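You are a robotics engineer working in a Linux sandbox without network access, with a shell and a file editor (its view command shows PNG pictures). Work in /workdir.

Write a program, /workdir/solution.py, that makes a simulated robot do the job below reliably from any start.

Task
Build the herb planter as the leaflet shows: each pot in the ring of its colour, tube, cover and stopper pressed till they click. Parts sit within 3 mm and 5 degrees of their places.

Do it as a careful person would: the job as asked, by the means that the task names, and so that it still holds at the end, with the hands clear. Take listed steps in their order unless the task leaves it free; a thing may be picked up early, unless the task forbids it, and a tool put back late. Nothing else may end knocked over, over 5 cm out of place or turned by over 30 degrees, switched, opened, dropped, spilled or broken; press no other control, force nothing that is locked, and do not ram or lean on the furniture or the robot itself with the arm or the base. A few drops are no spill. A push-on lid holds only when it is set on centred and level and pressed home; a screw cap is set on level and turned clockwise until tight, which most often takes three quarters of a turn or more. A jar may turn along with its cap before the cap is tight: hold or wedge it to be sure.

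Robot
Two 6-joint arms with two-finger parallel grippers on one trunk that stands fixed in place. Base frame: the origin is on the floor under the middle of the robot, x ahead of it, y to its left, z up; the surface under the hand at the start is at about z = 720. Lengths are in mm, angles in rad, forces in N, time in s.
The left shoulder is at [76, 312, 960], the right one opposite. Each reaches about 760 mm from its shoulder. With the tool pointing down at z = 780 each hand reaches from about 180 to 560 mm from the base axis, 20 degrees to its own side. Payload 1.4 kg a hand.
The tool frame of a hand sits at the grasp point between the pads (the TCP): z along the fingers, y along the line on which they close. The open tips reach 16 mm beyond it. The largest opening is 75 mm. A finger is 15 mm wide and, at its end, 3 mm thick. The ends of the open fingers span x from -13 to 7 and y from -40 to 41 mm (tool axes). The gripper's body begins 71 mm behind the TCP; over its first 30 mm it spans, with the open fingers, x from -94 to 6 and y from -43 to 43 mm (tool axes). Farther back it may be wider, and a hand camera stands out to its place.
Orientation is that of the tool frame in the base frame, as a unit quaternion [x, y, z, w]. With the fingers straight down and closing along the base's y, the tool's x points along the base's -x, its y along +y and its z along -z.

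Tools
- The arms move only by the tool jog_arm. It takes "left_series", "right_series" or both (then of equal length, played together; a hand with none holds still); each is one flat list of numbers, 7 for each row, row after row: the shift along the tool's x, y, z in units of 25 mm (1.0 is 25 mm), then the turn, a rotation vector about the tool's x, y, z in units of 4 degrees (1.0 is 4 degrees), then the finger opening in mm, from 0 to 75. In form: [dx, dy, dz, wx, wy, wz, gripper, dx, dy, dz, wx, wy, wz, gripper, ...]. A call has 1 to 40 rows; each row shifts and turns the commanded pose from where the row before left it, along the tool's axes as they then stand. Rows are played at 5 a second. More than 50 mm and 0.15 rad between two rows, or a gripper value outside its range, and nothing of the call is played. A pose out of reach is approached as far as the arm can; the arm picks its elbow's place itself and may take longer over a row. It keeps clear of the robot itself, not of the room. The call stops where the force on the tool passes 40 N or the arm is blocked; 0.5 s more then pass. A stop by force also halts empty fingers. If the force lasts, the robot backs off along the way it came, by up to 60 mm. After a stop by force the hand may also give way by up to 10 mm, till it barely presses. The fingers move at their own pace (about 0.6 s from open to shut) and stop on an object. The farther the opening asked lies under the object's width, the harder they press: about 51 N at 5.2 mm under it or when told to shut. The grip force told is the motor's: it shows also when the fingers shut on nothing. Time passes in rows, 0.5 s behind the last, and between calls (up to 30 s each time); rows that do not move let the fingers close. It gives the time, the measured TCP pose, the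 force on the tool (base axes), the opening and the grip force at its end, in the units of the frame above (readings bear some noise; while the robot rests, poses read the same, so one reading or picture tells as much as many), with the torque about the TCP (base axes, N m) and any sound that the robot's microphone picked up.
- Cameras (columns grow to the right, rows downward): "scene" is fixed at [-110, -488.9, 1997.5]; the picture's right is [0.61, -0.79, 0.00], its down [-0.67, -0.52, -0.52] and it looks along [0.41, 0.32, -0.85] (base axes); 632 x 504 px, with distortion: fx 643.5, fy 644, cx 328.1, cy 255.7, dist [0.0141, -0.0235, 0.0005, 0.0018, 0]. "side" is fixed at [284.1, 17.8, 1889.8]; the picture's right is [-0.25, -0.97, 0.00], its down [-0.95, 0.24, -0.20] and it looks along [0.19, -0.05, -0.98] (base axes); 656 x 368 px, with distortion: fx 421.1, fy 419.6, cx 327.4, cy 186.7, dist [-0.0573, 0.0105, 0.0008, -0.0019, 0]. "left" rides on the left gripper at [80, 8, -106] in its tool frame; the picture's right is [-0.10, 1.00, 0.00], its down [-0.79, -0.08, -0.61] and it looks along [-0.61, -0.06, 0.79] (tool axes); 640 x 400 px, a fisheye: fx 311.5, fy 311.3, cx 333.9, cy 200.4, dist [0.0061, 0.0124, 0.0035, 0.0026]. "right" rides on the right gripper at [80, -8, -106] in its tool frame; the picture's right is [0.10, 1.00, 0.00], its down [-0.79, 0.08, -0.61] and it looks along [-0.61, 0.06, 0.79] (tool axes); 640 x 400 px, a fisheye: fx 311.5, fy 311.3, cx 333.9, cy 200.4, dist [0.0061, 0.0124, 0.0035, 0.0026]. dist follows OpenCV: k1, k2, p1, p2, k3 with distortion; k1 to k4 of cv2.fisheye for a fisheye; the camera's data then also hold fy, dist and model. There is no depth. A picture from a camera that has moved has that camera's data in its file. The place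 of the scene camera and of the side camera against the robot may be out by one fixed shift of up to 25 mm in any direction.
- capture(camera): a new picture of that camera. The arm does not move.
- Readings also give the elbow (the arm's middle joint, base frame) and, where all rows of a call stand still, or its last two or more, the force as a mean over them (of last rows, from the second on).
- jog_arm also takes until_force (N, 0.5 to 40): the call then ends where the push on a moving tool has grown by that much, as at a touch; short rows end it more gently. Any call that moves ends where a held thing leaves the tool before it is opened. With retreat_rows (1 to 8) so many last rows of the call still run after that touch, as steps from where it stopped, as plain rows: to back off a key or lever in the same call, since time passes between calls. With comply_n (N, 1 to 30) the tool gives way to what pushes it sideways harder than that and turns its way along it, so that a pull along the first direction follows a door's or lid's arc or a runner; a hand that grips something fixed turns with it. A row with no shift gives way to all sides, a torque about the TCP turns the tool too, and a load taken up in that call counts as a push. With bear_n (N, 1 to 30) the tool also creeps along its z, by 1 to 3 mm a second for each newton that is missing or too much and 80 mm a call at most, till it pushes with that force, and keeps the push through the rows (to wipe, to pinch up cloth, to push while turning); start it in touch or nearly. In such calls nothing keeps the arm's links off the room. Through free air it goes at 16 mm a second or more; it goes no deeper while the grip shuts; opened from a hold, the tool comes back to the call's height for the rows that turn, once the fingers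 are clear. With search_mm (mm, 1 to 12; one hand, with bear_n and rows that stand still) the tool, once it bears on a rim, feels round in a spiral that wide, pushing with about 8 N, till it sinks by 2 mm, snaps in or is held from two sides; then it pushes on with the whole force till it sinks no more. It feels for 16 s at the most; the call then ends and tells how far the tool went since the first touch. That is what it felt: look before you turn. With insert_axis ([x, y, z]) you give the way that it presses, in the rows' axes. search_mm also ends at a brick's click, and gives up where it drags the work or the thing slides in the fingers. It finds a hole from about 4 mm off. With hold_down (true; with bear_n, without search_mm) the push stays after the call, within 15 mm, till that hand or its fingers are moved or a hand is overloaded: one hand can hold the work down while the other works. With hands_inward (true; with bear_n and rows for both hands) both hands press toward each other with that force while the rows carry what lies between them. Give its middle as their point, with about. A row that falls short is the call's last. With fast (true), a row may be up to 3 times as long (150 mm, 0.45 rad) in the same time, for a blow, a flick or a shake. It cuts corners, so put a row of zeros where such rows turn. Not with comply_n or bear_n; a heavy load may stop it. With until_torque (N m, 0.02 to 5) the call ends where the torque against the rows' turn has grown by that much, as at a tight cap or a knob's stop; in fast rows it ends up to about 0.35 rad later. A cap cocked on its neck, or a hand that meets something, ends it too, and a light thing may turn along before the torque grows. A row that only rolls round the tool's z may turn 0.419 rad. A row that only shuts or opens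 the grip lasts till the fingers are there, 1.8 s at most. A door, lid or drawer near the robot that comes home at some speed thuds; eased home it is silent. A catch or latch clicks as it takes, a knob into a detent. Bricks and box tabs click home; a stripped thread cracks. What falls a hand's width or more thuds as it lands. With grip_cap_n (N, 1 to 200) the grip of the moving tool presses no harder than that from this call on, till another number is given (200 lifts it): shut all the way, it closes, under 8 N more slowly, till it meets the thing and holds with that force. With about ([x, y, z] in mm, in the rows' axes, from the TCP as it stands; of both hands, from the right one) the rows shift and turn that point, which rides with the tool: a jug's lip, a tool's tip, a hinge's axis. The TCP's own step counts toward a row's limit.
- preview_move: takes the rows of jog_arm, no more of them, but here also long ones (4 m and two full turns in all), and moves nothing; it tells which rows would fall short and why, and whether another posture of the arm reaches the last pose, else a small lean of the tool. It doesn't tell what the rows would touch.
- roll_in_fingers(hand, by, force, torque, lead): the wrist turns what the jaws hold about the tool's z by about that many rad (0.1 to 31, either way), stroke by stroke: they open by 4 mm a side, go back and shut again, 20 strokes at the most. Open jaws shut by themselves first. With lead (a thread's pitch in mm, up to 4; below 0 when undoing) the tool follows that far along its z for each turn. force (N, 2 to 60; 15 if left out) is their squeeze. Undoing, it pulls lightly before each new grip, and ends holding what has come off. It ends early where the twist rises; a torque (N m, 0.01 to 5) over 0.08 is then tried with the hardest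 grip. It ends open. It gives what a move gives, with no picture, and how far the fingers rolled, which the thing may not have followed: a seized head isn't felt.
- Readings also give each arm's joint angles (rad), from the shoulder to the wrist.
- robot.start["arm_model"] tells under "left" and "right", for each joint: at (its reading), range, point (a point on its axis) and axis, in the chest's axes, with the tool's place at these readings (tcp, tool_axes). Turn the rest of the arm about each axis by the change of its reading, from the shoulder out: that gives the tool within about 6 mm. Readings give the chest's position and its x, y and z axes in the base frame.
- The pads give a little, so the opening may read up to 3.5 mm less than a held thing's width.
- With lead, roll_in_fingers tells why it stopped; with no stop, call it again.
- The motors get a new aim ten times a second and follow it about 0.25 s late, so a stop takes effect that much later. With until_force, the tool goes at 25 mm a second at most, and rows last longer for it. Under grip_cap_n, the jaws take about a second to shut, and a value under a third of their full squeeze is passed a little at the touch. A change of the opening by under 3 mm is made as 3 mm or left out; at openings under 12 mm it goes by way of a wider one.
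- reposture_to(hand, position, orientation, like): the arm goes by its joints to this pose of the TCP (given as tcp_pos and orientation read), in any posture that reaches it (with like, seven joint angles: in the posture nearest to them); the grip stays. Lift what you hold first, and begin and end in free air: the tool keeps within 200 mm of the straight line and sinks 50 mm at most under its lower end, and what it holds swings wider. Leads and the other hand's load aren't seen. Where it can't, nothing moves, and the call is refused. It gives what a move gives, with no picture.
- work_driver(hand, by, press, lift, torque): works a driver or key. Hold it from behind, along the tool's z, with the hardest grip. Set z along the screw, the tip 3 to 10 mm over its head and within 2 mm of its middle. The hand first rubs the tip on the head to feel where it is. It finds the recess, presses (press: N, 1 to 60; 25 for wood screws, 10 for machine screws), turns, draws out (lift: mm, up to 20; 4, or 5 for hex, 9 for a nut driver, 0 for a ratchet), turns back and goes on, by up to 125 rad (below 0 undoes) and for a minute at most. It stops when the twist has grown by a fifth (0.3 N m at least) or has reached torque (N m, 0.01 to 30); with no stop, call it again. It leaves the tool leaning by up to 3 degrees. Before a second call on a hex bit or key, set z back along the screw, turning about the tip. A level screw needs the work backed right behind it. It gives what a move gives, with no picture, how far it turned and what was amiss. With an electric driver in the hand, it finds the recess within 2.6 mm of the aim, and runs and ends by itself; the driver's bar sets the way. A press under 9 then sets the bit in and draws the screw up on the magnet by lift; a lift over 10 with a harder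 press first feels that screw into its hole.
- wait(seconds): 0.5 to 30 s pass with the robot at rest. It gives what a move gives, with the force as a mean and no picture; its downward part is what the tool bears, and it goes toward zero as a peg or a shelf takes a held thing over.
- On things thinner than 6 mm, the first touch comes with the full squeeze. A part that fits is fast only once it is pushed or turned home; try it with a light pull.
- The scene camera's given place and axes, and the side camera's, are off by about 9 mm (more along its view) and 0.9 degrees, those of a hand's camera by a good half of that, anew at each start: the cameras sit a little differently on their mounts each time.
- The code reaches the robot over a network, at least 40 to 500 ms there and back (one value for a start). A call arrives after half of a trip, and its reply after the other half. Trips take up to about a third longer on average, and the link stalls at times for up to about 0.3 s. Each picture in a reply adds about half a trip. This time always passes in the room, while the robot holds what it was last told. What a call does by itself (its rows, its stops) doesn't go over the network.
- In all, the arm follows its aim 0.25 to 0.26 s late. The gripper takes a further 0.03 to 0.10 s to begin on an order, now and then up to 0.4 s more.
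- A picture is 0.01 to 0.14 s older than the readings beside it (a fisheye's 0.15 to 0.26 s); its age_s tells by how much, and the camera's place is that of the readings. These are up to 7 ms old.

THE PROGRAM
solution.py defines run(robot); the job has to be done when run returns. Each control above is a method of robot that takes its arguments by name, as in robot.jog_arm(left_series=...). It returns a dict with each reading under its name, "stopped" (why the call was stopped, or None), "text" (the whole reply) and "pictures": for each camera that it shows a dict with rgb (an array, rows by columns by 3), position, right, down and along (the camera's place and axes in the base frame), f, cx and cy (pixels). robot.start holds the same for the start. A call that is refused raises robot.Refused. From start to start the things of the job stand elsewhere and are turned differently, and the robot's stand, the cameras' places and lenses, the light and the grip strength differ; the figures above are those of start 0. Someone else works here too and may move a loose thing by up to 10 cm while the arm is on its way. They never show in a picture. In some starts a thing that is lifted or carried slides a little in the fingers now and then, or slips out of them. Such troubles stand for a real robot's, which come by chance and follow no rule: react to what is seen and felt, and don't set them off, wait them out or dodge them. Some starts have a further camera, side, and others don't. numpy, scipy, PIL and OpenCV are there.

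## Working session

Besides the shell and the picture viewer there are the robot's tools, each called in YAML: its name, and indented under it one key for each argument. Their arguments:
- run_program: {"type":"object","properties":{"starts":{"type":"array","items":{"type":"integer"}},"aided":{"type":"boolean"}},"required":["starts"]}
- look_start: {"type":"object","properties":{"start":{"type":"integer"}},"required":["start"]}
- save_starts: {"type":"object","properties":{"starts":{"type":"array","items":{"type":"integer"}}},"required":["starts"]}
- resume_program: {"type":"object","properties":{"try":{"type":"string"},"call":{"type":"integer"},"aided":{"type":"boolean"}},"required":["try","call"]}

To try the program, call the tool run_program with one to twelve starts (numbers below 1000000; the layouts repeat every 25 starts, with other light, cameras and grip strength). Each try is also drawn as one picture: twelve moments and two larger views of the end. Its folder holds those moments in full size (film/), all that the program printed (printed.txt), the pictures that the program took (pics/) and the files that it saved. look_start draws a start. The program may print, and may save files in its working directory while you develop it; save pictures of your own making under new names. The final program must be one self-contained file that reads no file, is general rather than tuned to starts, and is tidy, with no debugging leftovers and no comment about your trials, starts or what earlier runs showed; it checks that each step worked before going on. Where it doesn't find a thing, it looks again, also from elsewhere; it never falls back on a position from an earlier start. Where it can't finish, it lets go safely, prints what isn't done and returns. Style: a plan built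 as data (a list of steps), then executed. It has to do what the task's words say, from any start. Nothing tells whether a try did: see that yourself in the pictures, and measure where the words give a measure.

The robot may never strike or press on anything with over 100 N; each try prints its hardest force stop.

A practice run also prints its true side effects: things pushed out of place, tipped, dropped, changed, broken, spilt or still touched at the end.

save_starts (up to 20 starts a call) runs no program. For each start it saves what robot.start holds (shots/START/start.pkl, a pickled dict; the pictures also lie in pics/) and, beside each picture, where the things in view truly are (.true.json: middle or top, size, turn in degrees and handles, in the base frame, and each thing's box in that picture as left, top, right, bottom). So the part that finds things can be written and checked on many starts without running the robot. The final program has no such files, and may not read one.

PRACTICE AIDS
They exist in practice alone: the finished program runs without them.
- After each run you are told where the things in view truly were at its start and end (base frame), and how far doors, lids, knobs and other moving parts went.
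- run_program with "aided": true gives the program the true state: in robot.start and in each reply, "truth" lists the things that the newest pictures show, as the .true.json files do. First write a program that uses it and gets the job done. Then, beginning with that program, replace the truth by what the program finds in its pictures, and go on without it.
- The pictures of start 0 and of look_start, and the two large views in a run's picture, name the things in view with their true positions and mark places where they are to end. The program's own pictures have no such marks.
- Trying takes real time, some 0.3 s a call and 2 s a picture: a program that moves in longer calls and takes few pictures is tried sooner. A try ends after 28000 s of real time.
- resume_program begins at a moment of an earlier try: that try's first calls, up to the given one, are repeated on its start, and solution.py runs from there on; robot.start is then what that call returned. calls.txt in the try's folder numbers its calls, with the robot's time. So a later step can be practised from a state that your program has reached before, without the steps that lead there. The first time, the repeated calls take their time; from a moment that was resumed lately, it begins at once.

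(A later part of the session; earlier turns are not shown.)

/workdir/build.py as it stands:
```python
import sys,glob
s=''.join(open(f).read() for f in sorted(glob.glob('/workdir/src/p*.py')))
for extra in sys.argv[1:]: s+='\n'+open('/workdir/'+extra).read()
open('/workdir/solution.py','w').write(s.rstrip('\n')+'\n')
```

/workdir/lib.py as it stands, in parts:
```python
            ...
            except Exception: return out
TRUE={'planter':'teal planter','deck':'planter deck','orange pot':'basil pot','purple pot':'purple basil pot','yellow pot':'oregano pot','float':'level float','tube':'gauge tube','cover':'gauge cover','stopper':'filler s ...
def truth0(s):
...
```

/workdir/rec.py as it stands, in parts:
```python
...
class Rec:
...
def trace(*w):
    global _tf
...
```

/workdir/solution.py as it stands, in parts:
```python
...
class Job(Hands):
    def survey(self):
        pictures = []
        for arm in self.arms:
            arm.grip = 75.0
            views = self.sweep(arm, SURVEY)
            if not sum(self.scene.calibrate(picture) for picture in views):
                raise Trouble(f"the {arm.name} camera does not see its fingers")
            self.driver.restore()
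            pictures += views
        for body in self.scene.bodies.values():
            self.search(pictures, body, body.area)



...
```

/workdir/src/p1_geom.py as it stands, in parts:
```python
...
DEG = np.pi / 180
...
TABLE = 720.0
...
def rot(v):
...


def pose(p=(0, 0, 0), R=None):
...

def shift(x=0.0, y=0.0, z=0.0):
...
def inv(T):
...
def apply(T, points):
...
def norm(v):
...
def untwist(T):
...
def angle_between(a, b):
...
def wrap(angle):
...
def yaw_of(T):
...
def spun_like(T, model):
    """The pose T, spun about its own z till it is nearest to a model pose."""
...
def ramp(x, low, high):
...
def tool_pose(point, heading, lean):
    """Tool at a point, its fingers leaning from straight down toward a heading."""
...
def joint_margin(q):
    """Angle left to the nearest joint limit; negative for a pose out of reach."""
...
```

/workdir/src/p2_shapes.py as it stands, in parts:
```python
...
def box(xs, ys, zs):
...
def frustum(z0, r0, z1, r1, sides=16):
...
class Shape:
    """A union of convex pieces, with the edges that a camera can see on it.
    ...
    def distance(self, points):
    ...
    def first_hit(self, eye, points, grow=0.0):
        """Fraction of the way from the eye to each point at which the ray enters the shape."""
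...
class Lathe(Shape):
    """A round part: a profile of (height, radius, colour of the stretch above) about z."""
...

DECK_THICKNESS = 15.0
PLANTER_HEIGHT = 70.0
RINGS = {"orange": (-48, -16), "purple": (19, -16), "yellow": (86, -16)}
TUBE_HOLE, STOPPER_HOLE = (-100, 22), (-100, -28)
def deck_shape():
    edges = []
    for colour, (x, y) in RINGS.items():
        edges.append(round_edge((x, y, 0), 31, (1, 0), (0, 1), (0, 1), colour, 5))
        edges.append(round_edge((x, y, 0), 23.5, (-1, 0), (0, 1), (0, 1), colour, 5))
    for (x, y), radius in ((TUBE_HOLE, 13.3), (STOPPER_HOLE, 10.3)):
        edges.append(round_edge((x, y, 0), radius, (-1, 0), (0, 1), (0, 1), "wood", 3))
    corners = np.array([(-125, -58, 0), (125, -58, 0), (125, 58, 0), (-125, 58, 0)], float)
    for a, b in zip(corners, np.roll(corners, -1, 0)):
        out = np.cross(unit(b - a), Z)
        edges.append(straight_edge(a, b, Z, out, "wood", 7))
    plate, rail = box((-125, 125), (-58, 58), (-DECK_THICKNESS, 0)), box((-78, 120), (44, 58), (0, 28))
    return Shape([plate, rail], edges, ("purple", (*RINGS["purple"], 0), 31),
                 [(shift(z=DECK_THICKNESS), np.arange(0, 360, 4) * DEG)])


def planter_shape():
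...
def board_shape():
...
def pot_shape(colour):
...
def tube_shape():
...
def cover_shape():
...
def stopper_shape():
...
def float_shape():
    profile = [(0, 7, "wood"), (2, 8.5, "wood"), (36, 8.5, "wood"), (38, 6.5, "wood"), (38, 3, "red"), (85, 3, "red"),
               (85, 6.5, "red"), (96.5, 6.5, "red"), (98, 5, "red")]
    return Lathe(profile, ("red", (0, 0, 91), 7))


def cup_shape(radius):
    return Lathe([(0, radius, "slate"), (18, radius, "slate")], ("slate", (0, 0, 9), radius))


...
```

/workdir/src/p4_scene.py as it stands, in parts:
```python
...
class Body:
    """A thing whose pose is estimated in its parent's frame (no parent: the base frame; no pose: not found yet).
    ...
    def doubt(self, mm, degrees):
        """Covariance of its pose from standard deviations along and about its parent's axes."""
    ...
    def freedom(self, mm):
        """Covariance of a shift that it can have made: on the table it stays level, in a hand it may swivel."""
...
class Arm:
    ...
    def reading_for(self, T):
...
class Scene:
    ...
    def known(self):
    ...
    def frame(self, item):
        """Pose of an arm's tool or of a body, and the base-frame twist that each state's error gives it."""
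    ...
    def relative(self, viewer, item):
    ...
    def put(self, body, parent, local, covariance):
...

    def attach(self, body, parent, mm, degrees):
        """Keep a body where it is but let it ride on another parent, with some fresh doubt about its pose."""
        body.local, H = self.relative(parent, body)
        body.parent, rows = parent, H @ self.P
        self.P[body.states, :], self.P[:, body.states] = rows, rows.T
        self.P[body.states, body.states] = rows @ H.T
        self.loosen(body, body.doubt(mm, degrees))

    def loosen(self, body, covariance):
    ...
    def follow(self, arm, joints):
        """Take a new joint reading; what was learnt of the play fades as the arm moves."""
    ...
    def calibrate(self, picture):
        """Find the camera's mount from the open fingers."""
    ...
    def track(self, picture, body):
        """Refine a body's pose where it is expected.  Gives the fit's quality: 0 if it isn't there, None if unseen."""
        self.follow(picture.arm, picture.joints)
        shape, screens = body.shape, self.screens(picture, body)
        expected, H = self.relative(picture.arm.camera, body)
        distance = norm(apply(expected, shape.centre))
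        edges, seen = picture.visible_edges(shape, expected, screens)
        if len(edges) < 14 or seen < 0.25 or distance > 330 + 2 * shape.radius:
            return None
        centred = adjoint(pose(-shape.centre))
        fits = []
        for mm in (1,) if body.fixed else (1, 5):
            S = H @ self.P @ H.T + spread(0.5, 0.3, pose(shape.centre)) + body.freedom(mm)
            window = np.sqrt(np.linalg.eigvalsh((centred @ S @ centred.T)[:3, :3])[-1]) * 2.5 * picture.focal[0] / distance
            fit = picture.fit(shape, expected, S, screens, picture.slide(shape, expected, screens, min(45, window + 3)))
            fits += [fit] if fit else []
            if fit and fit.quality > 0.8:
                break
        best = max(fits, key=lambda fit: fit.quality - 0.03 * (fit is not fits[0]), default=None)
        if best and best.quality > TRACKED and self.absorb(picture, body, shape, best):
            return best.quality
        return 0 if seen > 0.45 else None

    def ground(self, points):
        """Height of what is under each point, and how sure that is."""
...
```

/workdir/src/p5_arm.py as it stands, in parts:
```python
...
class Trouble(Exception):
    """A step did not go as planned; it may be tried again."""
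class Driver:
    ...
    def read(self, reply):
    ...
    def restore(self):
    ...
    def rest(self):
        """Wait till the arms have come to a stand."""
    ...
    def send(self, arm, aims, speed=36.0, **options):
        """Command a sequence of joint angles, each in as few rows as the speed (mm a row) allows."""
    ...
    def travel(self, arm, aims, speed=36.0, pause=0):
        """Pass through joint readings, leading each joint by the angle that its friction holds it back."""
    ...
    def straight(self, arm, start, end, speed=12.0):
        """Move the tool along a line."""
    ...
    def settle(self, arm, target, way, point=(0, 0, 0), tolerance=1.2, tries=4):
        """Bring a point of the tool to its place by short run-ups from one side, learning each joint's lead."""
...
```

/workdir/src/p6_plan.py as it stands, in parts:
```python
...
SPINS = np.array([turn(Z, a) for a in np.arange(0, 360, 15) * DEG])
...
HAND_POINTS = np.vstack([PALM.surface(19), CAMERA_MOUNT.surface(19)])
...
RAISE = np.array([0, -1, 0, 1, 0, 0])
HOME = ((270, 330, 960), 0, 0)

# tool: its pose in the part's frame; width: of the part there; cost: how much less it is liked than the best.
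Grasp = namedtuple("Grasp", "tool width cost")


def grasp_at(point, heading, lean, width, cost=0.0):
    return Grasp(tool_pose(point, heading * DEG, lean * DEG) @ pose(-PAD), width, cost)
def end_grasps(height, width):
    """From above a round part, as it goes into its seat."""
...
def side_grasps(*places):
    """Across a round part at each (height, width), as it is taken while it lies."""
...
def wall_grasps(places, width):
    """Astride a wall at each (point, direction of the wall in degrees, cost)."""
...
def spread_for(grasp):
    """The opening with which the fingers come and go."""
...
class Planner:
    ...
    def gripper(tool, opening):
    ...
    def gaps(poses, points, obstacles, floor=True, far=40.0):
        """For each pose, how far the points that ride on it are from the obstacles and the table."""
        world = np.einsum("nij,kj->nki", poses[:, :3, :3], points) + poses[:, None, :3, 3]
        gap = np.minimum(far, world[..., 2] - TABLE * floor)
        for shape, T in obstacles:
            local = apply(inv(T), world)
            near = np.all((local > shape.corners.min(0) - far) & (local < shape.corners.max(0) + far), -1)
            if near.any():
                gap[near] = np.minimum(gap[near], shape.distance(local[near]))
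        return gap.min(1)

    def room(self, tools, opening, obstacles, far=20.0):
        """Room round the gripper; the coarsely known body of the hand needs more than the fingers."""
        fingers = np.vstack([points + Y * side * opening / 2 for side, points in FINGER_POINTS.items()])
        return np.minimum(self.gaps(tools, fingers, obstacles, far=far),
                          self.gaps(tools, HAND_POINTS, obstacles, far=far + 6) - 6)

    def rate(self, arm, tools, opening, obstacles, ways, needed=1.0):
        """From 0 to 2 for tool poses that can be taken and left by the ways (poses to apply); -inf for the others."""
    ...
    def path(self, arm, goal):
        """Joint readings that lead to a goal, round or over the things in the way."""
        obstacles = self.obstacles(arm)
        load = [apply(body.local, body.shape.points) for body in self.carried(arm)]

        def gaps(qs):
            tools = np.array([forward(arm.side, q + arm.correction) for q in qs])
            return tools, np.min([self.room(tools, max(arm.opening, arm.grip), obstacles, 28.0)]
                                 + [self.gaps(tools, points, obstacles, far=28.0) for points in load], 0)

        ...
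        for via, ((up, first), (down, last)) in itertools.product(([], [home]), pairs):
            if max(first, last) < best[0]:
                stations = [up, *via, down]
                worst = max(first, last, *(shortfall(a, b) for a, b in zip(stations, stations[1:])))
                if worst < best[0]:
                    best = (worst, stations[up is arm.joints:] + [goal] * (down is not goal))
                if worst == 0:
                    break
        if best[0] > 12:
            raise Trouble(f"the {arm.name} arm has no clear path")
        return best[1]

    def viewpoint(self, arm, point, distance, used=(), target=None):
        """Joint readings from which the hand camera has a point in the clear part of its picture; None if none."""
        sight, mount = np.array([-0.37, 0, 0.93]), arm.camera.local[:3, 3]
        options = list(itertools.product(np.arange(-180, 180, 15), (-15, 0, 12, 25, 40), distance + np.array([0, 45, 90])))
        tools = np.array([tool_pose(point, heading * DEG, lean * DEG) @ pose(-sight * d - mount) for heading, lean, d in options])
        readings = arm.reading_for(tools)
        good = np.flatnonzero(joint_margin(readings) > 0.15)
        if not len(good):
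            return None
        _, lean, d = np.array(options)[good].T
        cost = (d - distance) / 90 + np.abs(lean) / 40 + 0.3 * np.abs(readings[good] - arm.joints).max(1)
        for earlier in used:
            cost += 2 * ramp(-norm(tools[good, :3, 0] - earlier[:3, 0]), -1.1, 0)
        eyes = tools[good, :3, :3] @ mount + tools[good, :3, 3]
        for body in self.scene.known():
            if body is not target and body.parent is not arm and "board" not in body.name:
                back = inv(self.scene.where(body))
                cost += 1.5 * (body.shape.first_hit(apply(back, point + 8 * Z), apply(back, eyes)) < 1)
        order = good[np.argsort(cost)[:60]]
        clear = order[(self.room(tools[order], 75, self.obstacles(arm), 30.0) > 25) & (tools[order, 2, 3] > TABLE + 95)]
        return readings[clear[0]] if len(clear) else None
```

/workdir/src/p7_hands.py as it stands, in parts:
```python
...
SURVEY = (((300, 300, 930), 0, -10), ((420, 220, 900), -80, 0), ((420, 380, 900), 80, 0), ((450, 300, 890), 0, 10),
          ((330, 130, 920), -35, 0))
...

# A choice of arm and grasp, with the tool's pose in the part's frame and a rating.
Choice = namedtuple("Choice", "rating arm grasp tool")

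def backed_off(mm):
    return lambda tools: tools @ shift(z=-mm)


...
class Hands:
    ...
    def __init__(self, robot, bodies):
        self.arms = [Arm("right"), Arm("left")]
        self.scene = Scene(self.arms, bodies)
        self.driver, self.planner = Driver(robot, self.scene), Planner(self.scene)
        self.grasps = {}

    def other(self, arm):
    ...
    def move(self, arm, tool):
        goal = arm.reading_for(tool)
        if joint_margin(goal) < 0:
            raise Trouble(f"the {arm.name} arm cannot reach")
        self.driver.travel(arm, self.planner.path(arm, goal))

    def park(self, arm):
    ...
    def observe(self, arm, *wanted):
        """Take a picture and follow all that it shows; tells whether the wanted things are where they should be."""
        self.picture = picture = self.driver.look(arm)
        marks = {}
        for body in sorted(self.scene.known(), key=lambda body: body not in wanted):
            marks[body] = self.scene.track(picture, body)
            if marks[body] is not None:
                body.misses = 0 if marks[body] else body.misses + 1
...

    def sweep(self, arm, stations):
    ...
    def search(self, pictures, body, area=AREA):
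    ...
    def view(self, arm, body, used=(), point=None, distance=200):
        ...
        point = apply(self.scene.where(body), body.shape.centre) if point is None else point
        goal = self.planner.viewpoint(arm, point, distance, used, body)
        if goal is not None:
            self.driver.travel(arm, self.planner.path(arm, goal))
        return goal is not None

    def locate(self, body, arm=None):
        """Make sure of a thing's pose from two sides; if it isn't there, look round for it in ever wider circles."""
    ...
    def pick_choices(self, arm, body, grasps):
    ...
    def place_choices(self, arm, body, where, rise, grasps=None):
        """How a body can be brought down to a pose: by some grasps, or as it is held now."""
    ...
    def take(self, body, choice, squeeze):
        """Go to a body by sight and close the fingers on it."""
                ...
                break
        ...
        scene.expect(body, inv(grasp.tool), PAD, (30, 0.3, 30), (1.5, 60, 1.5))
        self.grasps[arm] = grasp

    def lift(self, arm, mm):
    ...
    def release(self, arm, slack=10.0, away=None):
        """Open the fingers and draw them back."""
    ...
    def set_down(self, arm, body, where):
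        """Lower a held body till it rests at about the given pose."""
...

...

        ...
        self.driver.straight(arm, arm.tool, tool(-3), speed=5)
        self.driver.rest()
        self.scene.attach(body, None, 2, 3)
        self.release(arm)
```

View /workdir/v/a.jpg

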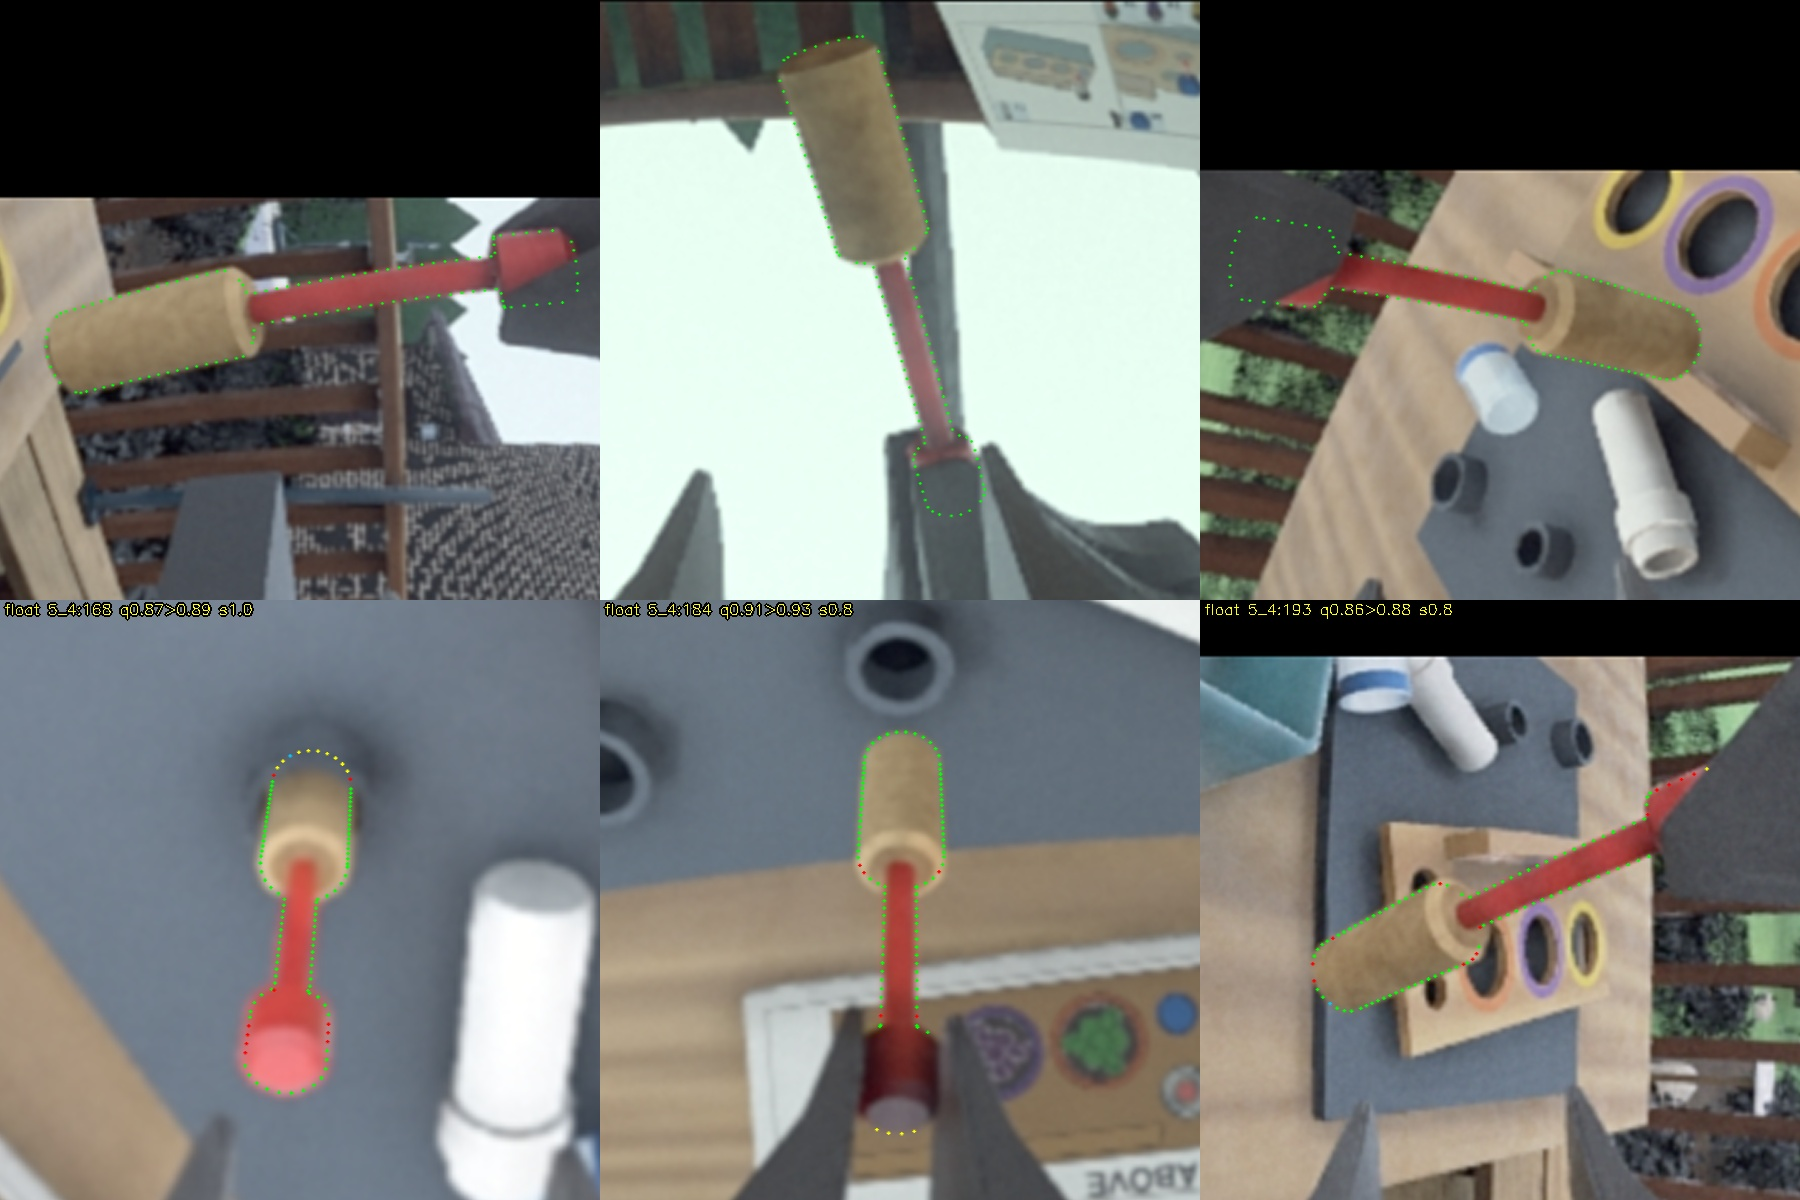

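```bash
cd /workdir && export OMP_NUM_THREADS=1 && python - <<'E'
s=open('src/p2_shapes.py').read()
a=s.index('    profile = [(0, 7, "wood")'); b=s.index('    return Lathe(profile, ("red"')
s=s[:a]+'''    cork = [(0, 7.7, "wood"), (0.8, 8.5, "wood"), (35.3, 8.5, "wood"), (38, 6, "wood")]
    profile = cork + [(38, 3, "red"), (84, 3, "red"), (84, 7, "red"), (96.5, 7, "red"), (98, 5.5, "red")]
'''+s[b:]
s=s.replace("box((-78, 120), (44, 58), (0, 28))","box((-78, 120), (40, 54), (0, 28))")
s=s.replace('''def cup_shape(radius):
    return Lathe([(0, radius, "slate"), (18, radius, "slate")], ("slate", (0, 0, 9), radius))
''','''def cups_shape():
    """The two low holders that stand on the parts board, in its frame."""
    return Shape([apply(shift(x, 80), frustum(10, radius, 28, radius)) for x, radius in ((0, 13), (93, 19))])
''')
s=s.replace("DECK_THICKNESS = 15.0","DECK_THICKNESS, DECK_LIP = 15.0, 7.0")
s=s.replace('''    plate, rail = box((-125, 125), (-58, 58), (-DECK_THICKNESS, 0)), box((-78, 120), (40, 54), (0, 28))
    return Shape([plate, rail], edges,''','''    plate, rail = box((-125, 125), (-58, 58), (DECK_LIP - DECK_THICKNESS, 0)), box((-78, 120), (40, 54), (0, 28))
    lip = box((-120, 120), (-53, 53), (-DECK_THICKNESS, 0))
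    return Shape([plate, rail, lip], edges,''')
open('src/p2_shapes.py','w').write(s)

s=open('src/p4_scene.py').read()
s=s.replace('''    def attach(self''','''    def lay(self, body, where, mm):
        """Note that a body was left on the table at about this pose."""
        self.put(body, None, where, 0)
        self.loosen(body, body.doubt(0.7, 0.3 if body.floor else 2) + body.freedom(mm))

    def attach(self''')
s=s.replace('''        self.follow(picture.arm, picture.joints)
        shape, screens = body.shape, self.screens(picture, body)
        expected, H = self.relative(picture.arm.camera, body)
''','''        self.follow(picture.arm, picture.joints)
        shape, screens = body.shape, self.screens(picture, body)
        expected, H = self.relative(picture.arm.camera, body)
''')
open('src/p4_scene.py','w').write(s)

s=open('src/p6_plan.py').read()
s=s.replace('''        if best[0] > 12:
            raise Trouble(f"the {arm.name} arm has no clear path")
        return best[1]
''','''        return best[1] if best[0] < 12 else None
''').replace('"""Joint readings that lead to a goal, round or over the things in the way."""','"""Joint readings that lead to a goal, round or over the things in the way; None if there is no clear path."""')
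a=s.index('    def viewpoint(')
s=s[:a]+'''    def path_to_view(self, arm, point, distance, used=(), target=None):
        """A path to where the hand camera has a point in the clear part of its picture; None if there is none."""
        sight, mount = np.array([-0.37, 0, 0.93]), arm.camera.local[:3, 3]
        options = list(itertools.product(np.arange(-180, 180, 15), (-15, 0, 12, 25, 40), distance + np.array([0, 45, 90])))
        tools = np.array([tool_pose(point, heading * DEG, lean * DEG) @ pose(-sight * d - mount) for heading, lean, d in options])
        readings = arm.reading_for(tools)
        good = np.flatnonzero(joint_margin(readings) > 0.15)
        if not len(good):
            return None
        _, lean, d = np.array(options)[good].T
        cost = (d - distance) / 90 + np.abs(lean) / 40 + 0.3 * np.abs(readings[good] - arm.joints).max(1)
        for earlier in used:
            cost += 2 * ramp(-norm(tools[good, :3, 0] - earlier[:3, 0]), -1.1, 0)
        eyes = tools[good, :3, :3] @ mount + tools[good, :3, 3]
        for shape, T in self.obstacles(arm, [target]):
            if shape.distance(apply(inv(T), point + 8 * Z)) > 0:
                cost += 1.5 * (shape.first_hit(apply(inv(T), point + 8 * Z), apply(inv(T), eyes)) < 1)
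        order = good[np.argsort(cost)[:80]]
        clear = order[(self.room(tools[order], 75, self.obstacles(arm), 30.0) > 25) & (tools[order, 2, 3] > TABLE + 95)]
        return next(filter(None, (self.path(arm, goal) for goal in readings[clear[:4]])), None)

    def meeting(self, body, giver, held, taker, grasps):
        """Where and how a round part can go from hand to hand: (rating, the giver's tool, the taker's Choice) or None.

        held is the giver's grasp; grasps are those that the taker can go on with.
        """
        pairs = []
        for grasp in grasps:
            tools = SPINS @ grasp.tool
            coming = np.min([self.room(tools @ shift(z=-mm), spread_for(grasp), self.gripper(held.tool, held.width + 6), floor=False)
                             for mm in (0, 25, 55)], 0)
            leaving = np.min([self.room(inv_all(tools) @ held.tool @ shift(z=-mm), held.width + 12,
                                        self.gripper(np.eye(4), grasp.width), floor=False) for mm in (0, 20, 50)], 0)
            eyes = tools[:, :3, :3] @ taker.camera.local[:3, 3] + tools[:, :3, 3]
            hidden = sum(np.isfinite(shape.first_hit(apply(inv(T), body.shape.centre), apply(inv(T), eyes)))
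                         for shape, T in self.gripper(held.tool, held.width + 4))
            room = np.minimum(coming, leaving)
            pairs += [(min(r, 10) / 6 - grasp.cost - 0.7 * h, grasp, tool) for r, h, tool in zip(room, hidden, tools) if r > 2.5]
        obstacles = self.obstacles(None, [body])
        offered = MEETINGS[joint_margin(giver.reading_for(MEETINGS)) > 0.2]
        offered = offered[joint_margin(giver.reading_for(offered @ shift(z=-50))) > 0.1]
        options = []
        for worth, grasp, tool in sorted(pairs, key=lambda pair: -pair[0])[:24]:
            taking = offered @ inv(held.tool) @ tool
            margin = np.min([joint_margin(arm.reading_for(T)) for arm, T in
                             ((giver, offered), (taker, taking), (taker, taking @ shift(z=-60)))], 0)
            wrists = [T[:, :3, 3] - 166 * T[:, :3, 2] - 44 * T[:, :3, 0] for T in (offered, taking)]
            apart = taker.side * (wrists[1][:, 1] - wrists[0][:, 1])
            looking_down = -(taking[:, :3, :3] @ taker.camera.local[:3, 2])[:, 2]
            rating = (worth + ramp(margin, 0.1, 0.5) + 1.5 * ramp(apart, 120, 260) + ramp(looking_down, 0, 0.8)
                      - (offered[:, 2, 3] - TABLE) / 200)
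            rating[(margin < 0.12) | (apart < 120)] = -np.inf
            options += [(rating[i], offered[i], Choice(0, taker, grasp, taking[i]))
                        for i in np.argsort(-rating)[:12] if rating[i] > -np.inf]
        for rating, offer, choice in sorted(options, key=lambda option: -option[0])[:150]:
            tools = np.array([offer, offer @ shift(z=-50), choice.tool, choice.tool @ shift(z=-60)])
            load = self.gaps((offer @ inv(held.tool))[None], body.shape.points, obstacles)
            if min(self.room(tools, 75, obstacles, 35.0).min(), load[0]) > 25:
                return rating, offer, choice
        return None


'''
s=s.replace('''    def room(self, tools, opening, obstacles, far=20.0):''','''    def room(self, tools, opening, obstacles, far=20.0, floor=True):''').replace('''self.gaps(tools, fingers, obstacles, far=far),
                          self.gaps(tools, HAND_POINTS, obstacles, far=far + 6) - 6)''','''self.gaps(tools, fingers, obstacles, floor, far),
                          self.gaps(tools, HAND_POINTS, obstacles, floor, far + 6) - 6)''')
s=s.replace("gap = np.minimum(far, world[..., 2] - TABLE * floor)","gap = np.minimum(far, world[..., 2] - TABLE) if floor else np.full(world.shape[:2], far)")
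s=s.replace("inv_all(tools)","np.linalg.inv(tools)")
s=s.replace('''Grasp = namedtuple("Grasp", "tool width cost")
''','''Grasp = namedtuple("Grasp", "tool width cost")
# A grasp as an arm can use it, with the tool's pose in the base frame.
Choice = namedtuple("Choice", "rating arm grasp tool")
''')
s=s.replace('''HOME = ((270, 330, 960), 0, 0)
''','''HOME = ((270, 330, 960), 0, 0)
MEETINGS = np.array([pose(point) @ attitude for attitude in
                     [tool_pose((0, 0, 0), heading * DEG, lean * DEG) @ spin
                      for heading in range(-120, 121, 30) for lean in (15, 35, 55, 75) for spin in SPINS[::2]]
                     for point in box((350, 420, 490), (-110, -20, 70, 160), (850, 910, 970))])
''')
open('src/p6_plan.py','w').write(s)

s=open('src/p7_hands.py').read()
a=s.index('# A choice of arm'); b=s.index('def backed_off')
s=s[:a].rstrip('\n')+'\n\n\n'+s[b:]
s=s.replace('''        if joint_margin(goal) < 0:
            raise Trouble(f"the {arm.name} arm cannot reach")
        self.driver.travel(arm, self.planner.path(arm, goal))
''','''        path = self.planner.path(arm, goal) if joint_margin(goal) > 0 else None
        if path is None:
            raise Trouble(f"the {arm.name} arm has no clear path")
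        self.driver.travel(arm, path)
''')
s=s.replace('''        goal = self.planner.viewpoint(arm, point, distance, used, body)
        if goal is not None:
            self.driver.travel(arm, self.planner.path(arm, goal))
        return goal is not None
''','''        path = self.planner.path_to_view(arm, point, distance, used, body)
        if path:
            self.driver.travel(arm, path)
        return bool(path)
''')
s=s.replace("for body in sorted(self.scene.known(), key=lambda body: body not in wanted):","for body in sorted((body for body in self.scene.known() if body.shape.key), key=lambda body: body not in wanted):")
s=s.replace('''        self.driver.rest()
        self.scene.attach(body, None, 2, 3)
        self.release(arm)
''','''        self.driver.rest()
        self.scene.lay(body, where, 5)
        self.release(arm)

    def hand_over(self, body, grasps):
        """Pass a held body to the other hand, which takes it by one of the grasps."""
        giver = body.parent
        taker = self.other(giver)
        found = self.planner.meeting(body, giver, self.grasps[giver]._replace(tool=inv(body.local)), taker, grasps)
        if found is None:
            raise Trouble(f"the {body.name} cannot be handed over")
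        _, offer, choice = found
        trace("meeting", found[0], offer[:3].T.ravel(), choice.tool[:3].T.ravel())
        self.park(taker)
        self.move(giver, offer)
        self.check_hold(giver, body)
        squeeze = self.squeezes[body]
        self.take(body, choice._replace(tool=giver.tool @ inv(offer) @ choice.tool), squeeze)
        self.release(giver, slack=12)
        self.park(giver)
        self.check_hold(taker, body)

    def check_hold(self, arm, body):
        """Look at a body in the fingers, where it may have slid."""
        self.scene.loosen(body, body.freedom(1))
        seen = self.observe(arm, body)
        trace("in hand", body.name, seen, untwist(self.grasps[arm].tool @ (spun_like(body.local, inv(self.grasps[arm].tool)) if body.round else body.local)))
        if arm.opening < self.grasps[arm].width - 7:
            raise Trouble(f"the {body.name} has left the fingers")
        return seen
''')
s=s.replace("        self.grasps = {}\n","        self.grasps, self.squeezes = {}, {}\n").replace("        self.grasps[arm] = grasp\n","        self.grasps[arm], self.squeezes[body] = grasp, squeeze\n")
open('src/p7_hands.py','w').write(s)
E
cat > src/p8_job.py <<'E'
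# ------------------------------------------------------------------------------------------------- the job

# host, seat: the part's place.  entry: how far above it the part begins to go in.  play: how far off it may be there.
# clicks: it has to be pressed home.  squeeze: N.  grasps: to put it in with; other_grasps: only to pick it up with.
Part = namedtuple("Part", "host seat entry play clicks squeeze grasps other_grasps")
PARTS = {
    "deck": Part("planter", shift(z=PLANTER_HEIGHT + DECK_THICKNESS - DECK_LIP), DECK_LIP, 1.2, False, 200,
                 wall_grasps([((x, 47, 14), 0, abs(x - 5) / 40) for x in (5, -20, 30)], 14), []),
    "stopper": Part("deck", shift(*STOPPER_HOLE, -9.3), 9.3, 0.9, True, 200, end_grasps(18, 27), side_grasps((15, 27))),
    "tube": Part("deck", shift(*TUBE_HOLE, -60), 60, 1.2, True, 200, end_grasps(70, 32),
                 side_grasps((35, 26), (22, 26), (46, 26), (10, 26))),
    "float": Part("tube", shift(z=2.5), 83.5, 1.2, False, 18, end_grasps(92, 14), side_grasps((20, 17))),
    "cover": Part("tube", shift(z=75), 11, 0.9, True, 200, end_grasps(33, 34), side_grasps((14, 34), (22, 34))),
    **{colour + " pot": Part("deck", shift(*ring, -42), 42, 2.0, False, 20, end_grasps(52, 54), side_grasps((28, 43.5), (51, 54)))
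       for colour, ring in RINGS.items()},
}
PLANTER_GRASPS = wall_grasps([((x, s * 56.5, 54), 0, abs(x) / 150) for x in (-70, 0, 70) for s in (1, -1)]
                             + [((s * 123.5, y, 54), 90, 0.6) for y in (-32, 0, 32) for s in (1, -1)], 3)
PRESS_FORCES = (10, 18, 26, 33)


def things():
    bodies = [
        Body("pot board", board_shape(), ((330, 640), (50, 450)), slack=0.8, fixed=True),
        Body("parts board", board_shape(), ((330, 640), (-600, -150)), slack=0.8, fixed=True),
        Body("planter", planter_shape(), slack=0.7),
        Body("cups", cups_shape(), fixed=True),
        Body("deck", deck_shape()),
        *(Body(colour + " pot", pot_shape(colour), slack=0.4) for colour in RINGS),
        Body("float", float_shape(), slack=0.3),
        Body("cover", cover_shape()),
        Body("tube", tube_shape(), ((250, 760), (-650, -130))),
        Body("stopper", stopper_shape()),
    ]
    for body in bodies[:3]:
        body.floor = TABLE
    return bodies


def between(start, end, count):
    """Poses along a straight slide on the table."""
    angle = wrap(yaw_of(end) - yaw_of(start))
    return np.array([pose(start[:3, 3] + (end - start)[:3, 3] * t, rot(Z * angle * t) @ start[:3, :3])
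                     for t in np.linspace(0, 1, count)])


class Job(Hands):
    def __init__(self, robot):
        super().__init__(robot, things())

    def survey(self):
        scene, pictures = self.scene, []
        for arm in self.arms:
            arm.grip = 75.0
            views = self.sweep(arm, SURVEY)
            if not sum(scene.calibrate(picture) for picture in views):
                raise Trouble(f"the {arm.name} camera does not see its fingers")
            self.driver.restore()
            pictures += views
        for body in scene.bodies.values():
            if body.shape.key:
                self.search(pictures, body, body.area)
            elif scene["parts board"].local is not None:
                scene.put(body, scene["parts board"], np.eye(4), 0)
        for body in scene.bodies.values():
            if body.local is None and body.shape.key and not body.fixed:
                self.locate(body)

    # ---- bringing the planter within easy reach

    def berth(self):
        """The best place near the robot to slide the planter to, and the loose things that are in the way there."""
        scene, planter = self.scene, self.scene["planter"]
        start = scene.where(planter)
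        others = [body for body in scene.known() if body is not planter]
        fronts = [apply(body.local, body.shape.corners)[:, 0].min() for body in others if "board" in body.name]
        edge = max(fronts, default=start[0, 3] - 215) - 45
        rim = planter.shape.points[planter.shape.points[:, 2] < 45]
        options = []
        for yaw, x, y in itertools.product((-90 * DEG, yaw_of(start)), (375, 395, 415, 440), range(-130, 110, 12)):
            goal = pose((x, y, TABLE), rot(Z * yaw))
            if apply(goal, planter.shape.corners)[:, 0].min() > edge:
                cost = (x - 375) / 50 + abs(y + 10) / 200 + 0.3 * abs(wrap(yaw - yaw_of(start))) + 0.5 * abs(wrap(yaw + 90 * DEG))
                options.append((cost, goal))
        best = (np.inf, None, [])
        for cost, goal in sorted(options, key=lambda option: option[0]):
            if cost > best[0]:
                break
            blockers = []
            for body in others:
                gaps = self.planner.gaps(between(start, goal, 9), rim, [(body.shape, scene.where(body))], False, 50.0)
                if body.fixed:
                    cost += 0.05 * max(0, 15 - gaps[1:].min()) + 100 * (gaps[1:].min() < min(2, gaps[0] - 1))
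                elif gaps[1:].min() < min(6, gaps[0] - 1) or gaps[-1] < 6:
                    cost += 3
                    blockers.append(body)
                else:
                    cost += (50 - gaps[-1]) / 60 + 0.05 * max(0, 15 - gaps[1:].min())
            best = min(best, (cost, goal, blockers), key=lambda option: option[0])
        trace("berth", best[0], start[:3, 3], yaw_of(start) / DEG, best[1][:3, 3], yaw_of(best[1]) / DEG, [b.name for b in best[2]])
        return best[1:]

    def set_aside(self, body, keep_clear):
        """Put a thing down, as it lies, on the nearest free spot that is clear of some further obstacles."""
        scene, part = self.scene, PARTS[body.name]
        if body.parent not in self.arms:
            self.locate(body)
        start = scene.where(body)
        points = apply(start, body.shape.points)
        base = points[:, 2].min()
        obstacles = [(other.shape, scene.where(other)) for other in scene.known()
                     if other is not body and "board" not in other.name] + keep_clear
        picks = sorted((choice for arm in self.arms for choice in self.pick_choices(arm, body, part.grasps + part.other_grasps)),
                       key=lambda choice: -choice.rating)[:12]
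        offsets = box(np.arange(-200, 201, 15), np.arange(-260, 261, 15), (0,))
        for offset in offsets[np.argsort(norm(offsets))]:
            centre = apply(start, body.shape.centre) + offset
            support = scene.ground(centre + frustum(0, 32, 0, 0, 8))[0]
            level = support.max()
            if not (300 < centre[0] < 600 and abs(centre[1] + 40) < 480) or np.ptp(support) or scene.ground(points + offset)[0].max() > level:
                continue
            where = pose(offset + Z * (level - base)) @ start
            if self.planner.gaps(where[None], body.shape.points, obstacles, False)[0] < (18 if body.round else 8):
                continue
            for choice in picks:
                if self.place_choices(choice.arm, body, where, 45, [choice.grasp]):
                    self.pick_up(body, choice)
                    self.set_down(choice.arm, body, where)
                    self.locate(body)
                    return
        raise Trouble(f"there is no room to set the {body.name} aside")

    def draw_planter(self):
        scene, planter = self.scene, self.scene["planter"]
        for _ in range(6):
            self.locate(planter)
            start = scene.where(planter)
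            if apply(start, planter.shape.corners)[:, 0].max() < 500 and abs(start[1, 3] + 10) < 140:
                return
            goal, blockers = self.berth()
            track = between(start, goal, 16)
            if blockers:
                self.set_aside(blockers[0], [(planter.shape, T) for T in track])
                continue
            options = []
            for arm in self.arms:
                for choice in self.pick_choices(arm, planter, PLANTER_GRASPS):
                    tools = track[1:] @ choice.grasp.tool
                    ratings = self.planner.rate(arm, tools[4::5], 20, self.planner.obstacles(arm, [planter, self.other(arm)]), [backed_off(50)])
                    options.append(choice._replace(rating=choice.rating + ratings.min()))
            choice = max(options, key=lambda option: option.rating, default=None)
            if choice is None or choice.rating == -np.inf:
                raise Trouble("the planter cannot be gripped")
            arm = choice.arm
            self.park(self.other(arm))
            self.take(planter, choice, 200)
            aims = arm.reading_for(between(scene.where(planter), goal, 16)[1:] @ inv(planter.local))
            self.driver.travel(arm, list(aims), speed=14, pause=2)
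            self.driver.rest()
            now = scene.where(planter)
            scene.lay(planter, pose((*now[:2, 3], TABLE), rot(Z * yaw_of(now))), 8)
            self.release(arm, slack=22)
        raise Trouble("the planter does not come near")

    # ---- putting the parts in

    def seat(self, body):
        part = PARTS[body.name]
        return self.scene.where(self.scene[part.host]) @ part.seat

    def misfit(self, body):
        """How far a part is from its seat: sideways, upward and in angle."""
        off = inv(self.seat(body)) @ self.scene.where(body)
        angle = angle_between(off[:3, 2], Z) if body.round else norm(untwist(off)[3:])
        return norm(off[:2, 3]), off[2, 3], angle

    def usable(self, arm, body):
        """The grasps by which an arm can put a part in, each costing the more the less easily it does so."""
        part, best = PARTS[body.name], {}
        for choice in self.place_choices(arm, body, self.seat(body), part.entry + 30, part.grasps):
            best.setdefault(id(choice.grasp), choice.grasp._replace(cost=2 - choice.rating))
        return list(best.values())

    def pick_up(self, body, choice):
        self.park(self.other(choice.arm))
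        self.take(body, choice, PARTS[body.name].squeeze)
        self.lift(choice.arm, 60)
        self.check_hold(choice.arm, body)

    def fetch(self, body):
        """Pick a part up so that it can be put in, at once or after changing hands."""
        part = PARTS[body.name]
        usable = {arm: self.usable(arm, body) for arm in self.arms}
        direct = [choice for arm in self.arms for choice in self.pick_choices(arm, body, usable[arm])]
        options = sorted(direct, key=lambda choice: -choice.rating)[:1]
        if body.round and not (options and options[0].rating > 0.3):
            picks = [choice for arm in self.arms for choice in self.pick_choices(arm, body, part.other_grasps + part.grasps)]
            tried = set()
            for choice in sorted(picks, key=lambda choice: -choice.rating):
                taker = self.other(choice.arm)
                if len(tried) < 6 and (choice.arm, id(choice.grasp)) not in tried and usable[taker]:
                    tried.add((choice.arm, id(choice.grasp)))
                    found = self.planner.meeting(body, choice.arm, choice.grasp, taker, usable[taker])
                    trace("option", choice.arm.name, round(choice.rating, 2), choice.grasp.tool[:3, 2:].T.ravel(), found and round(found[0], 2))
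                    if found:
                        options.append(choice._replace(rating=choice.rating + found[0] - 5))
        if not options:
            raise Trouble(f"there is no way to grip the {body.name}")
        choice = max(options, key=lambda option: option.rating)
        trace("fetch", body.name, choice.arm.name, choice.rating, choice.tool[:3].T.ravel())
        self.pick_up(body, choice)

    def insert(self, arm, body):
        """Line a held part up over its seat by sight, lower it in and press it home if it has to click."""
        scene, driver, part = self.scene, self.driver, PARTS[body.name]
        hosts = [scene[name] for name in {part.host, "deck"} if scene[name] is not body]
        planned = self.place_choices(arm, body, self.seat(body), part.entry + 30)[0].tool

        def tool(height):
            seat = self.seat(body)
            return (spun_like(seat, planned @ body.local) if body.round else seat) @ shift(z=height) @ inv(body.local)

        self.park(self.other(arm))
        self.move(arm, tool(part.entry + 35))
        self.observe(arm, body, *hosts)
        if all(host.misses for host in hosts):
            raise Trouble(f"the {part.host} is not where it was")
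        driver.straight(arm, arm.tool, tool(part.entry + 20))
        self.check_hold(arm, body)
        for _ in range(4):
            driver.straight(arm, arm.tool, tool(part.entry + 11))
            driver.settle(arm, tool(part.entry + 3), -Z, body.local[:3, 3], 0.8 * part.play)
            self.observe(arm, body, *hosts)
            side, up, angle = self.misfit(body)
            trace("hover", body.name, side, up - part.entry, angle / DEG)
            if side < part.play and angle < 1.5 * DEG:
                break
        driver.straight(arm, arm.tool, tool(part.entry - 5), speed=4)
        driver.rest()
        trace("entered", body.name, self.misfit(body), driver.reply[arm.name + "_force"])
        driver.straight(arm, tool(part.entry - 5), tool(-3), speed=8)
        driver.rest()
        trace("lowered", body.name, self.misfit(body), driver.reply[arm.name + "_force"])
        if part.clicks:
            clicks, resting = driver.clicks, arm.command
            for force in PRESS_FORCES:
                push = driver.load(arm, scene.where(body)[:3, 3], -force * Z)
                driver.send(arm, [resting + push] * 3, speed=10)
                trace("press", force, self.misfit(body), driver.reply[arm.name + "_force"], driver.reply["stopped"], [l for l in driver.reply["text"].split("\n") if "sound" in l or "click" in l])
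                if driver.clicks > clicks:
                    break
            driver.send(arm, [resting], speed=10)
        self.observe(arm, body, *hosts)
        trace("before release", body.name, self.misfit(body))
        if body.name == "deck":
            scene.attach(body, scene["planter"], 2, 1)
        else:
            scene.attach(body, scene[part.host], 1.5, 2)
        self.release(arm, slack=8)
        self.observe(arm, body, *hosts)
        trace("released", body.name, self.misfit(body))

    def fit(self, name):
        body, part = self.scene[name], PARTS[name]
        if body.parent not in self.arms:
            self.locate(body)
            self.fetch(body)
        if not self.place_choices(body.parent, body, self.seat(body), part.entry + 30):
            self.hand_over(body, self.usable(self.other(body.parent), body))
        self.insert(body.parent, body)


E
cat > t_job.py <<'E'
def run(robot):
    robot=Rec(robot); J=Job(robot); J.survey()
    def T(n): t=robot.truth.get(n); return t and (t['centre'],t['yaw'],t['tilt'])
    for step in ['planter','deck','stopper','tube','float','cover','yellow pot','purple pot','orange pot']:
        for k in range(2):
            try:
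                J.draw_planter() if step=='planter' else J.fit(step); trace('DONE',step); break
            except Trouble as e:
                trace('TROUBLE',step,e); print(step,e)
                for arm in J.arms:
                    if arm not in J.grasps: J.driver.straight(arm,arm.tool,arm.tool@shift(z=-40))
        else: break
    for arm in J.arms: J.park(arm)
E
cat > tr.sh <<'E'
#!/bin/bash
grep -v "\] chi\|candidate\|observe\|settle\|search.*True\|^ " /workdir/runs/$1/trace.txt | sed 's/np.float64(\(-\?[0-9]*\.[0-9][0-9]\)[0-9e-]*)/\1/g; s/\(\.[0-9][0-9]\)[0-9]\+/\1/g; s/  */ /g' | cut -c1-${2:-170}
E
chmod +x tr.sh; python build.py rec.py t_job.py && python -c "import solution"
```

```text
(no output)
```

run_program:
  starts: [0,1]
  aided: true

```text
start 0: the program ran to its end; ended at 547 s after 377 calls; force stops 1, the hardest at 116 N; side effects: none; picture: runs/016_start0/film.png
truly, at the start (base frame, mm): teal planter middle [594.0, -75.0, 755.0], turned -95.0 degrees; planter deck middle [403.0, -327.0, 751.0], turned -91.0 degrees; basil pot middle [580.0, 196.0, 778.0], turned 60.0 degrees; purple basil pot middle [450.0, 159.0, 777.0], turned -12.0 degrees; oregano pot middle [486.0, 312.0, 776.0], turned -16.0 degrees; level float middle [591.0, -370.0, 779.0], turned -90.0 degrees; gauge tube middle [498.0, -276.0, 745.0], turned -33.0 degrees; gauge cover middle [543.0, -402.0, 747.0], turned 162.0 degrees; filler stopper middle [342.0, 112.0, 741.0], turned 136.0 degrees; red towel middle [549.0, 502.0, 742.0], its own corners [[506.0, 397.0, 746.0], [638.0, 437.0, 723.0], [559.0, 464.0, 780.0], [450.0, 609.0, 723.0]], 19% lying open; planter parts board middle [511.0, -359.0, 734.0], turned -90.0 degrees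; herb pot board middle [488.0, 240.0, 725.0], turned -88.0 degrees
truly, at the end (base frame, mm): teal planter middle [372.0, -50.0, 755.0], turned -91.0 degrees; planter deck middle [373.0, -49.0, 803.0], turned -91.0 degrees; basil pot middle [580.0, 196.0, 778.0], turned 60.0 degrees; purple basil pot middle [450.0, 159.0, 777.0], turned -12.0 degrees; oregano pot middle [486.0, 312.0, 776.0], turned -16.0 degrees; level float middle [591.0, -370.0, 779.0], turned -90.0 degrees; gauge tube middle [338.0, 124.0, 743.0], turned -78.0 degrees; gauge cover middle [544.0, -399.0, 747.0], turned 71.0 degrees; filler stopper middle [347.0, 52.0, 800.0], turned -47.0 degrees; planter parts board middle [511.0, -359.0, 734.0], turned -90.0 degrees; herb pot board middle [488.0, 240.0, 725.0], turned -88.0 degrees; red towel middle [549.0, 502.0, 742.0], its own corners [[506.0, 397.0, 746.0], [638.0, 437.0, 723.0], [559.0, 464.0, 780.0], [450.0, 609.0, 723.0]], 19% lying open
tube the tube is not before the fingers
float there is no way to grip the float
float there is no way to grip the float

start 1: the program ran to its end; ended at 353 s after 222 calls; force stops 0; side effects: none; picture: runs/016_start1/film.png
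truly, at the start (base frame, mm): teal planter middle [565.0, 50.0, 755.0], turned -90.0 degrees; planter deck middle [371.0, -239.0, 751.0], turned -88.0 degrees; basil pot middle [564.0, 235.0, 778.0], turned 58.0 degrees; purple basil pot middle [444.0, 236.0, 777.0], turned -131.0 degrees; oregano pot middle [319.0, 229.0, 776.0], turned 70.0 degrees; level float middle [532.0, -242.0, 779.0], turned -88.0 degrees; gauge tube middle [467.0, -208.0, 745.0], turned 160.0 degrees; gauge cover middle [493.0, -340.0, 747.0], turned -100.0 degrees; filler stopper middle [566.0, 305.0, 741.0], turned -83.0 degrees; herb pot board middle [457.0, 341.0, 725.0], turned -92.0 degrees; planter parts board middle [451.0, -236.0, 734.0], turned -88.0 degrees
truly, at the end (base frame, mm): teal planter middle [390.0, 37.0, 755.0], turned -90.0 degrees; planter deck middle [390.0, 43.0, 808.0], turned -90.0 degrees; basil pot middle [564.0, 235.0, 778.0], turned 58.0 degrees; purple basil pot middle [444.0, 236.0, 777.0], turned -131.0 degrees; oregano pot middle [319.0, 229.0, 776.0], turned 70.0 degrees; level float middle [532.0, -242.0, 779.0], turned -88.0 degrees; gauge tube middle [467.0, -208.0, 745.0], turned 160.0 degrees; gauge cover middle [490.0, -339.0, 746.0], turned 174.0 degrees; filler stopper middle [566.0, 305.0, 741.0], turned -83.0 degrees; herb pot board middle [457.0, 341.0, 725.0], turned -92.0 degrees; planter parts board middle [451.0, -236.0, 734.0], turned -88.0 degrees; red towel middle [499.0, 602.0, 742.0], its own corners [[456.0, 497.0, 746.0], [588.0, 537.0, 723.0], [509.0, 564.0, 780.0], [400.0, 709.0, 723.0]], 19% lying open
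planter the planter is not before the fingers
stopper the stopper is not before the fingers
stopper the stopper is not before the fingers
```

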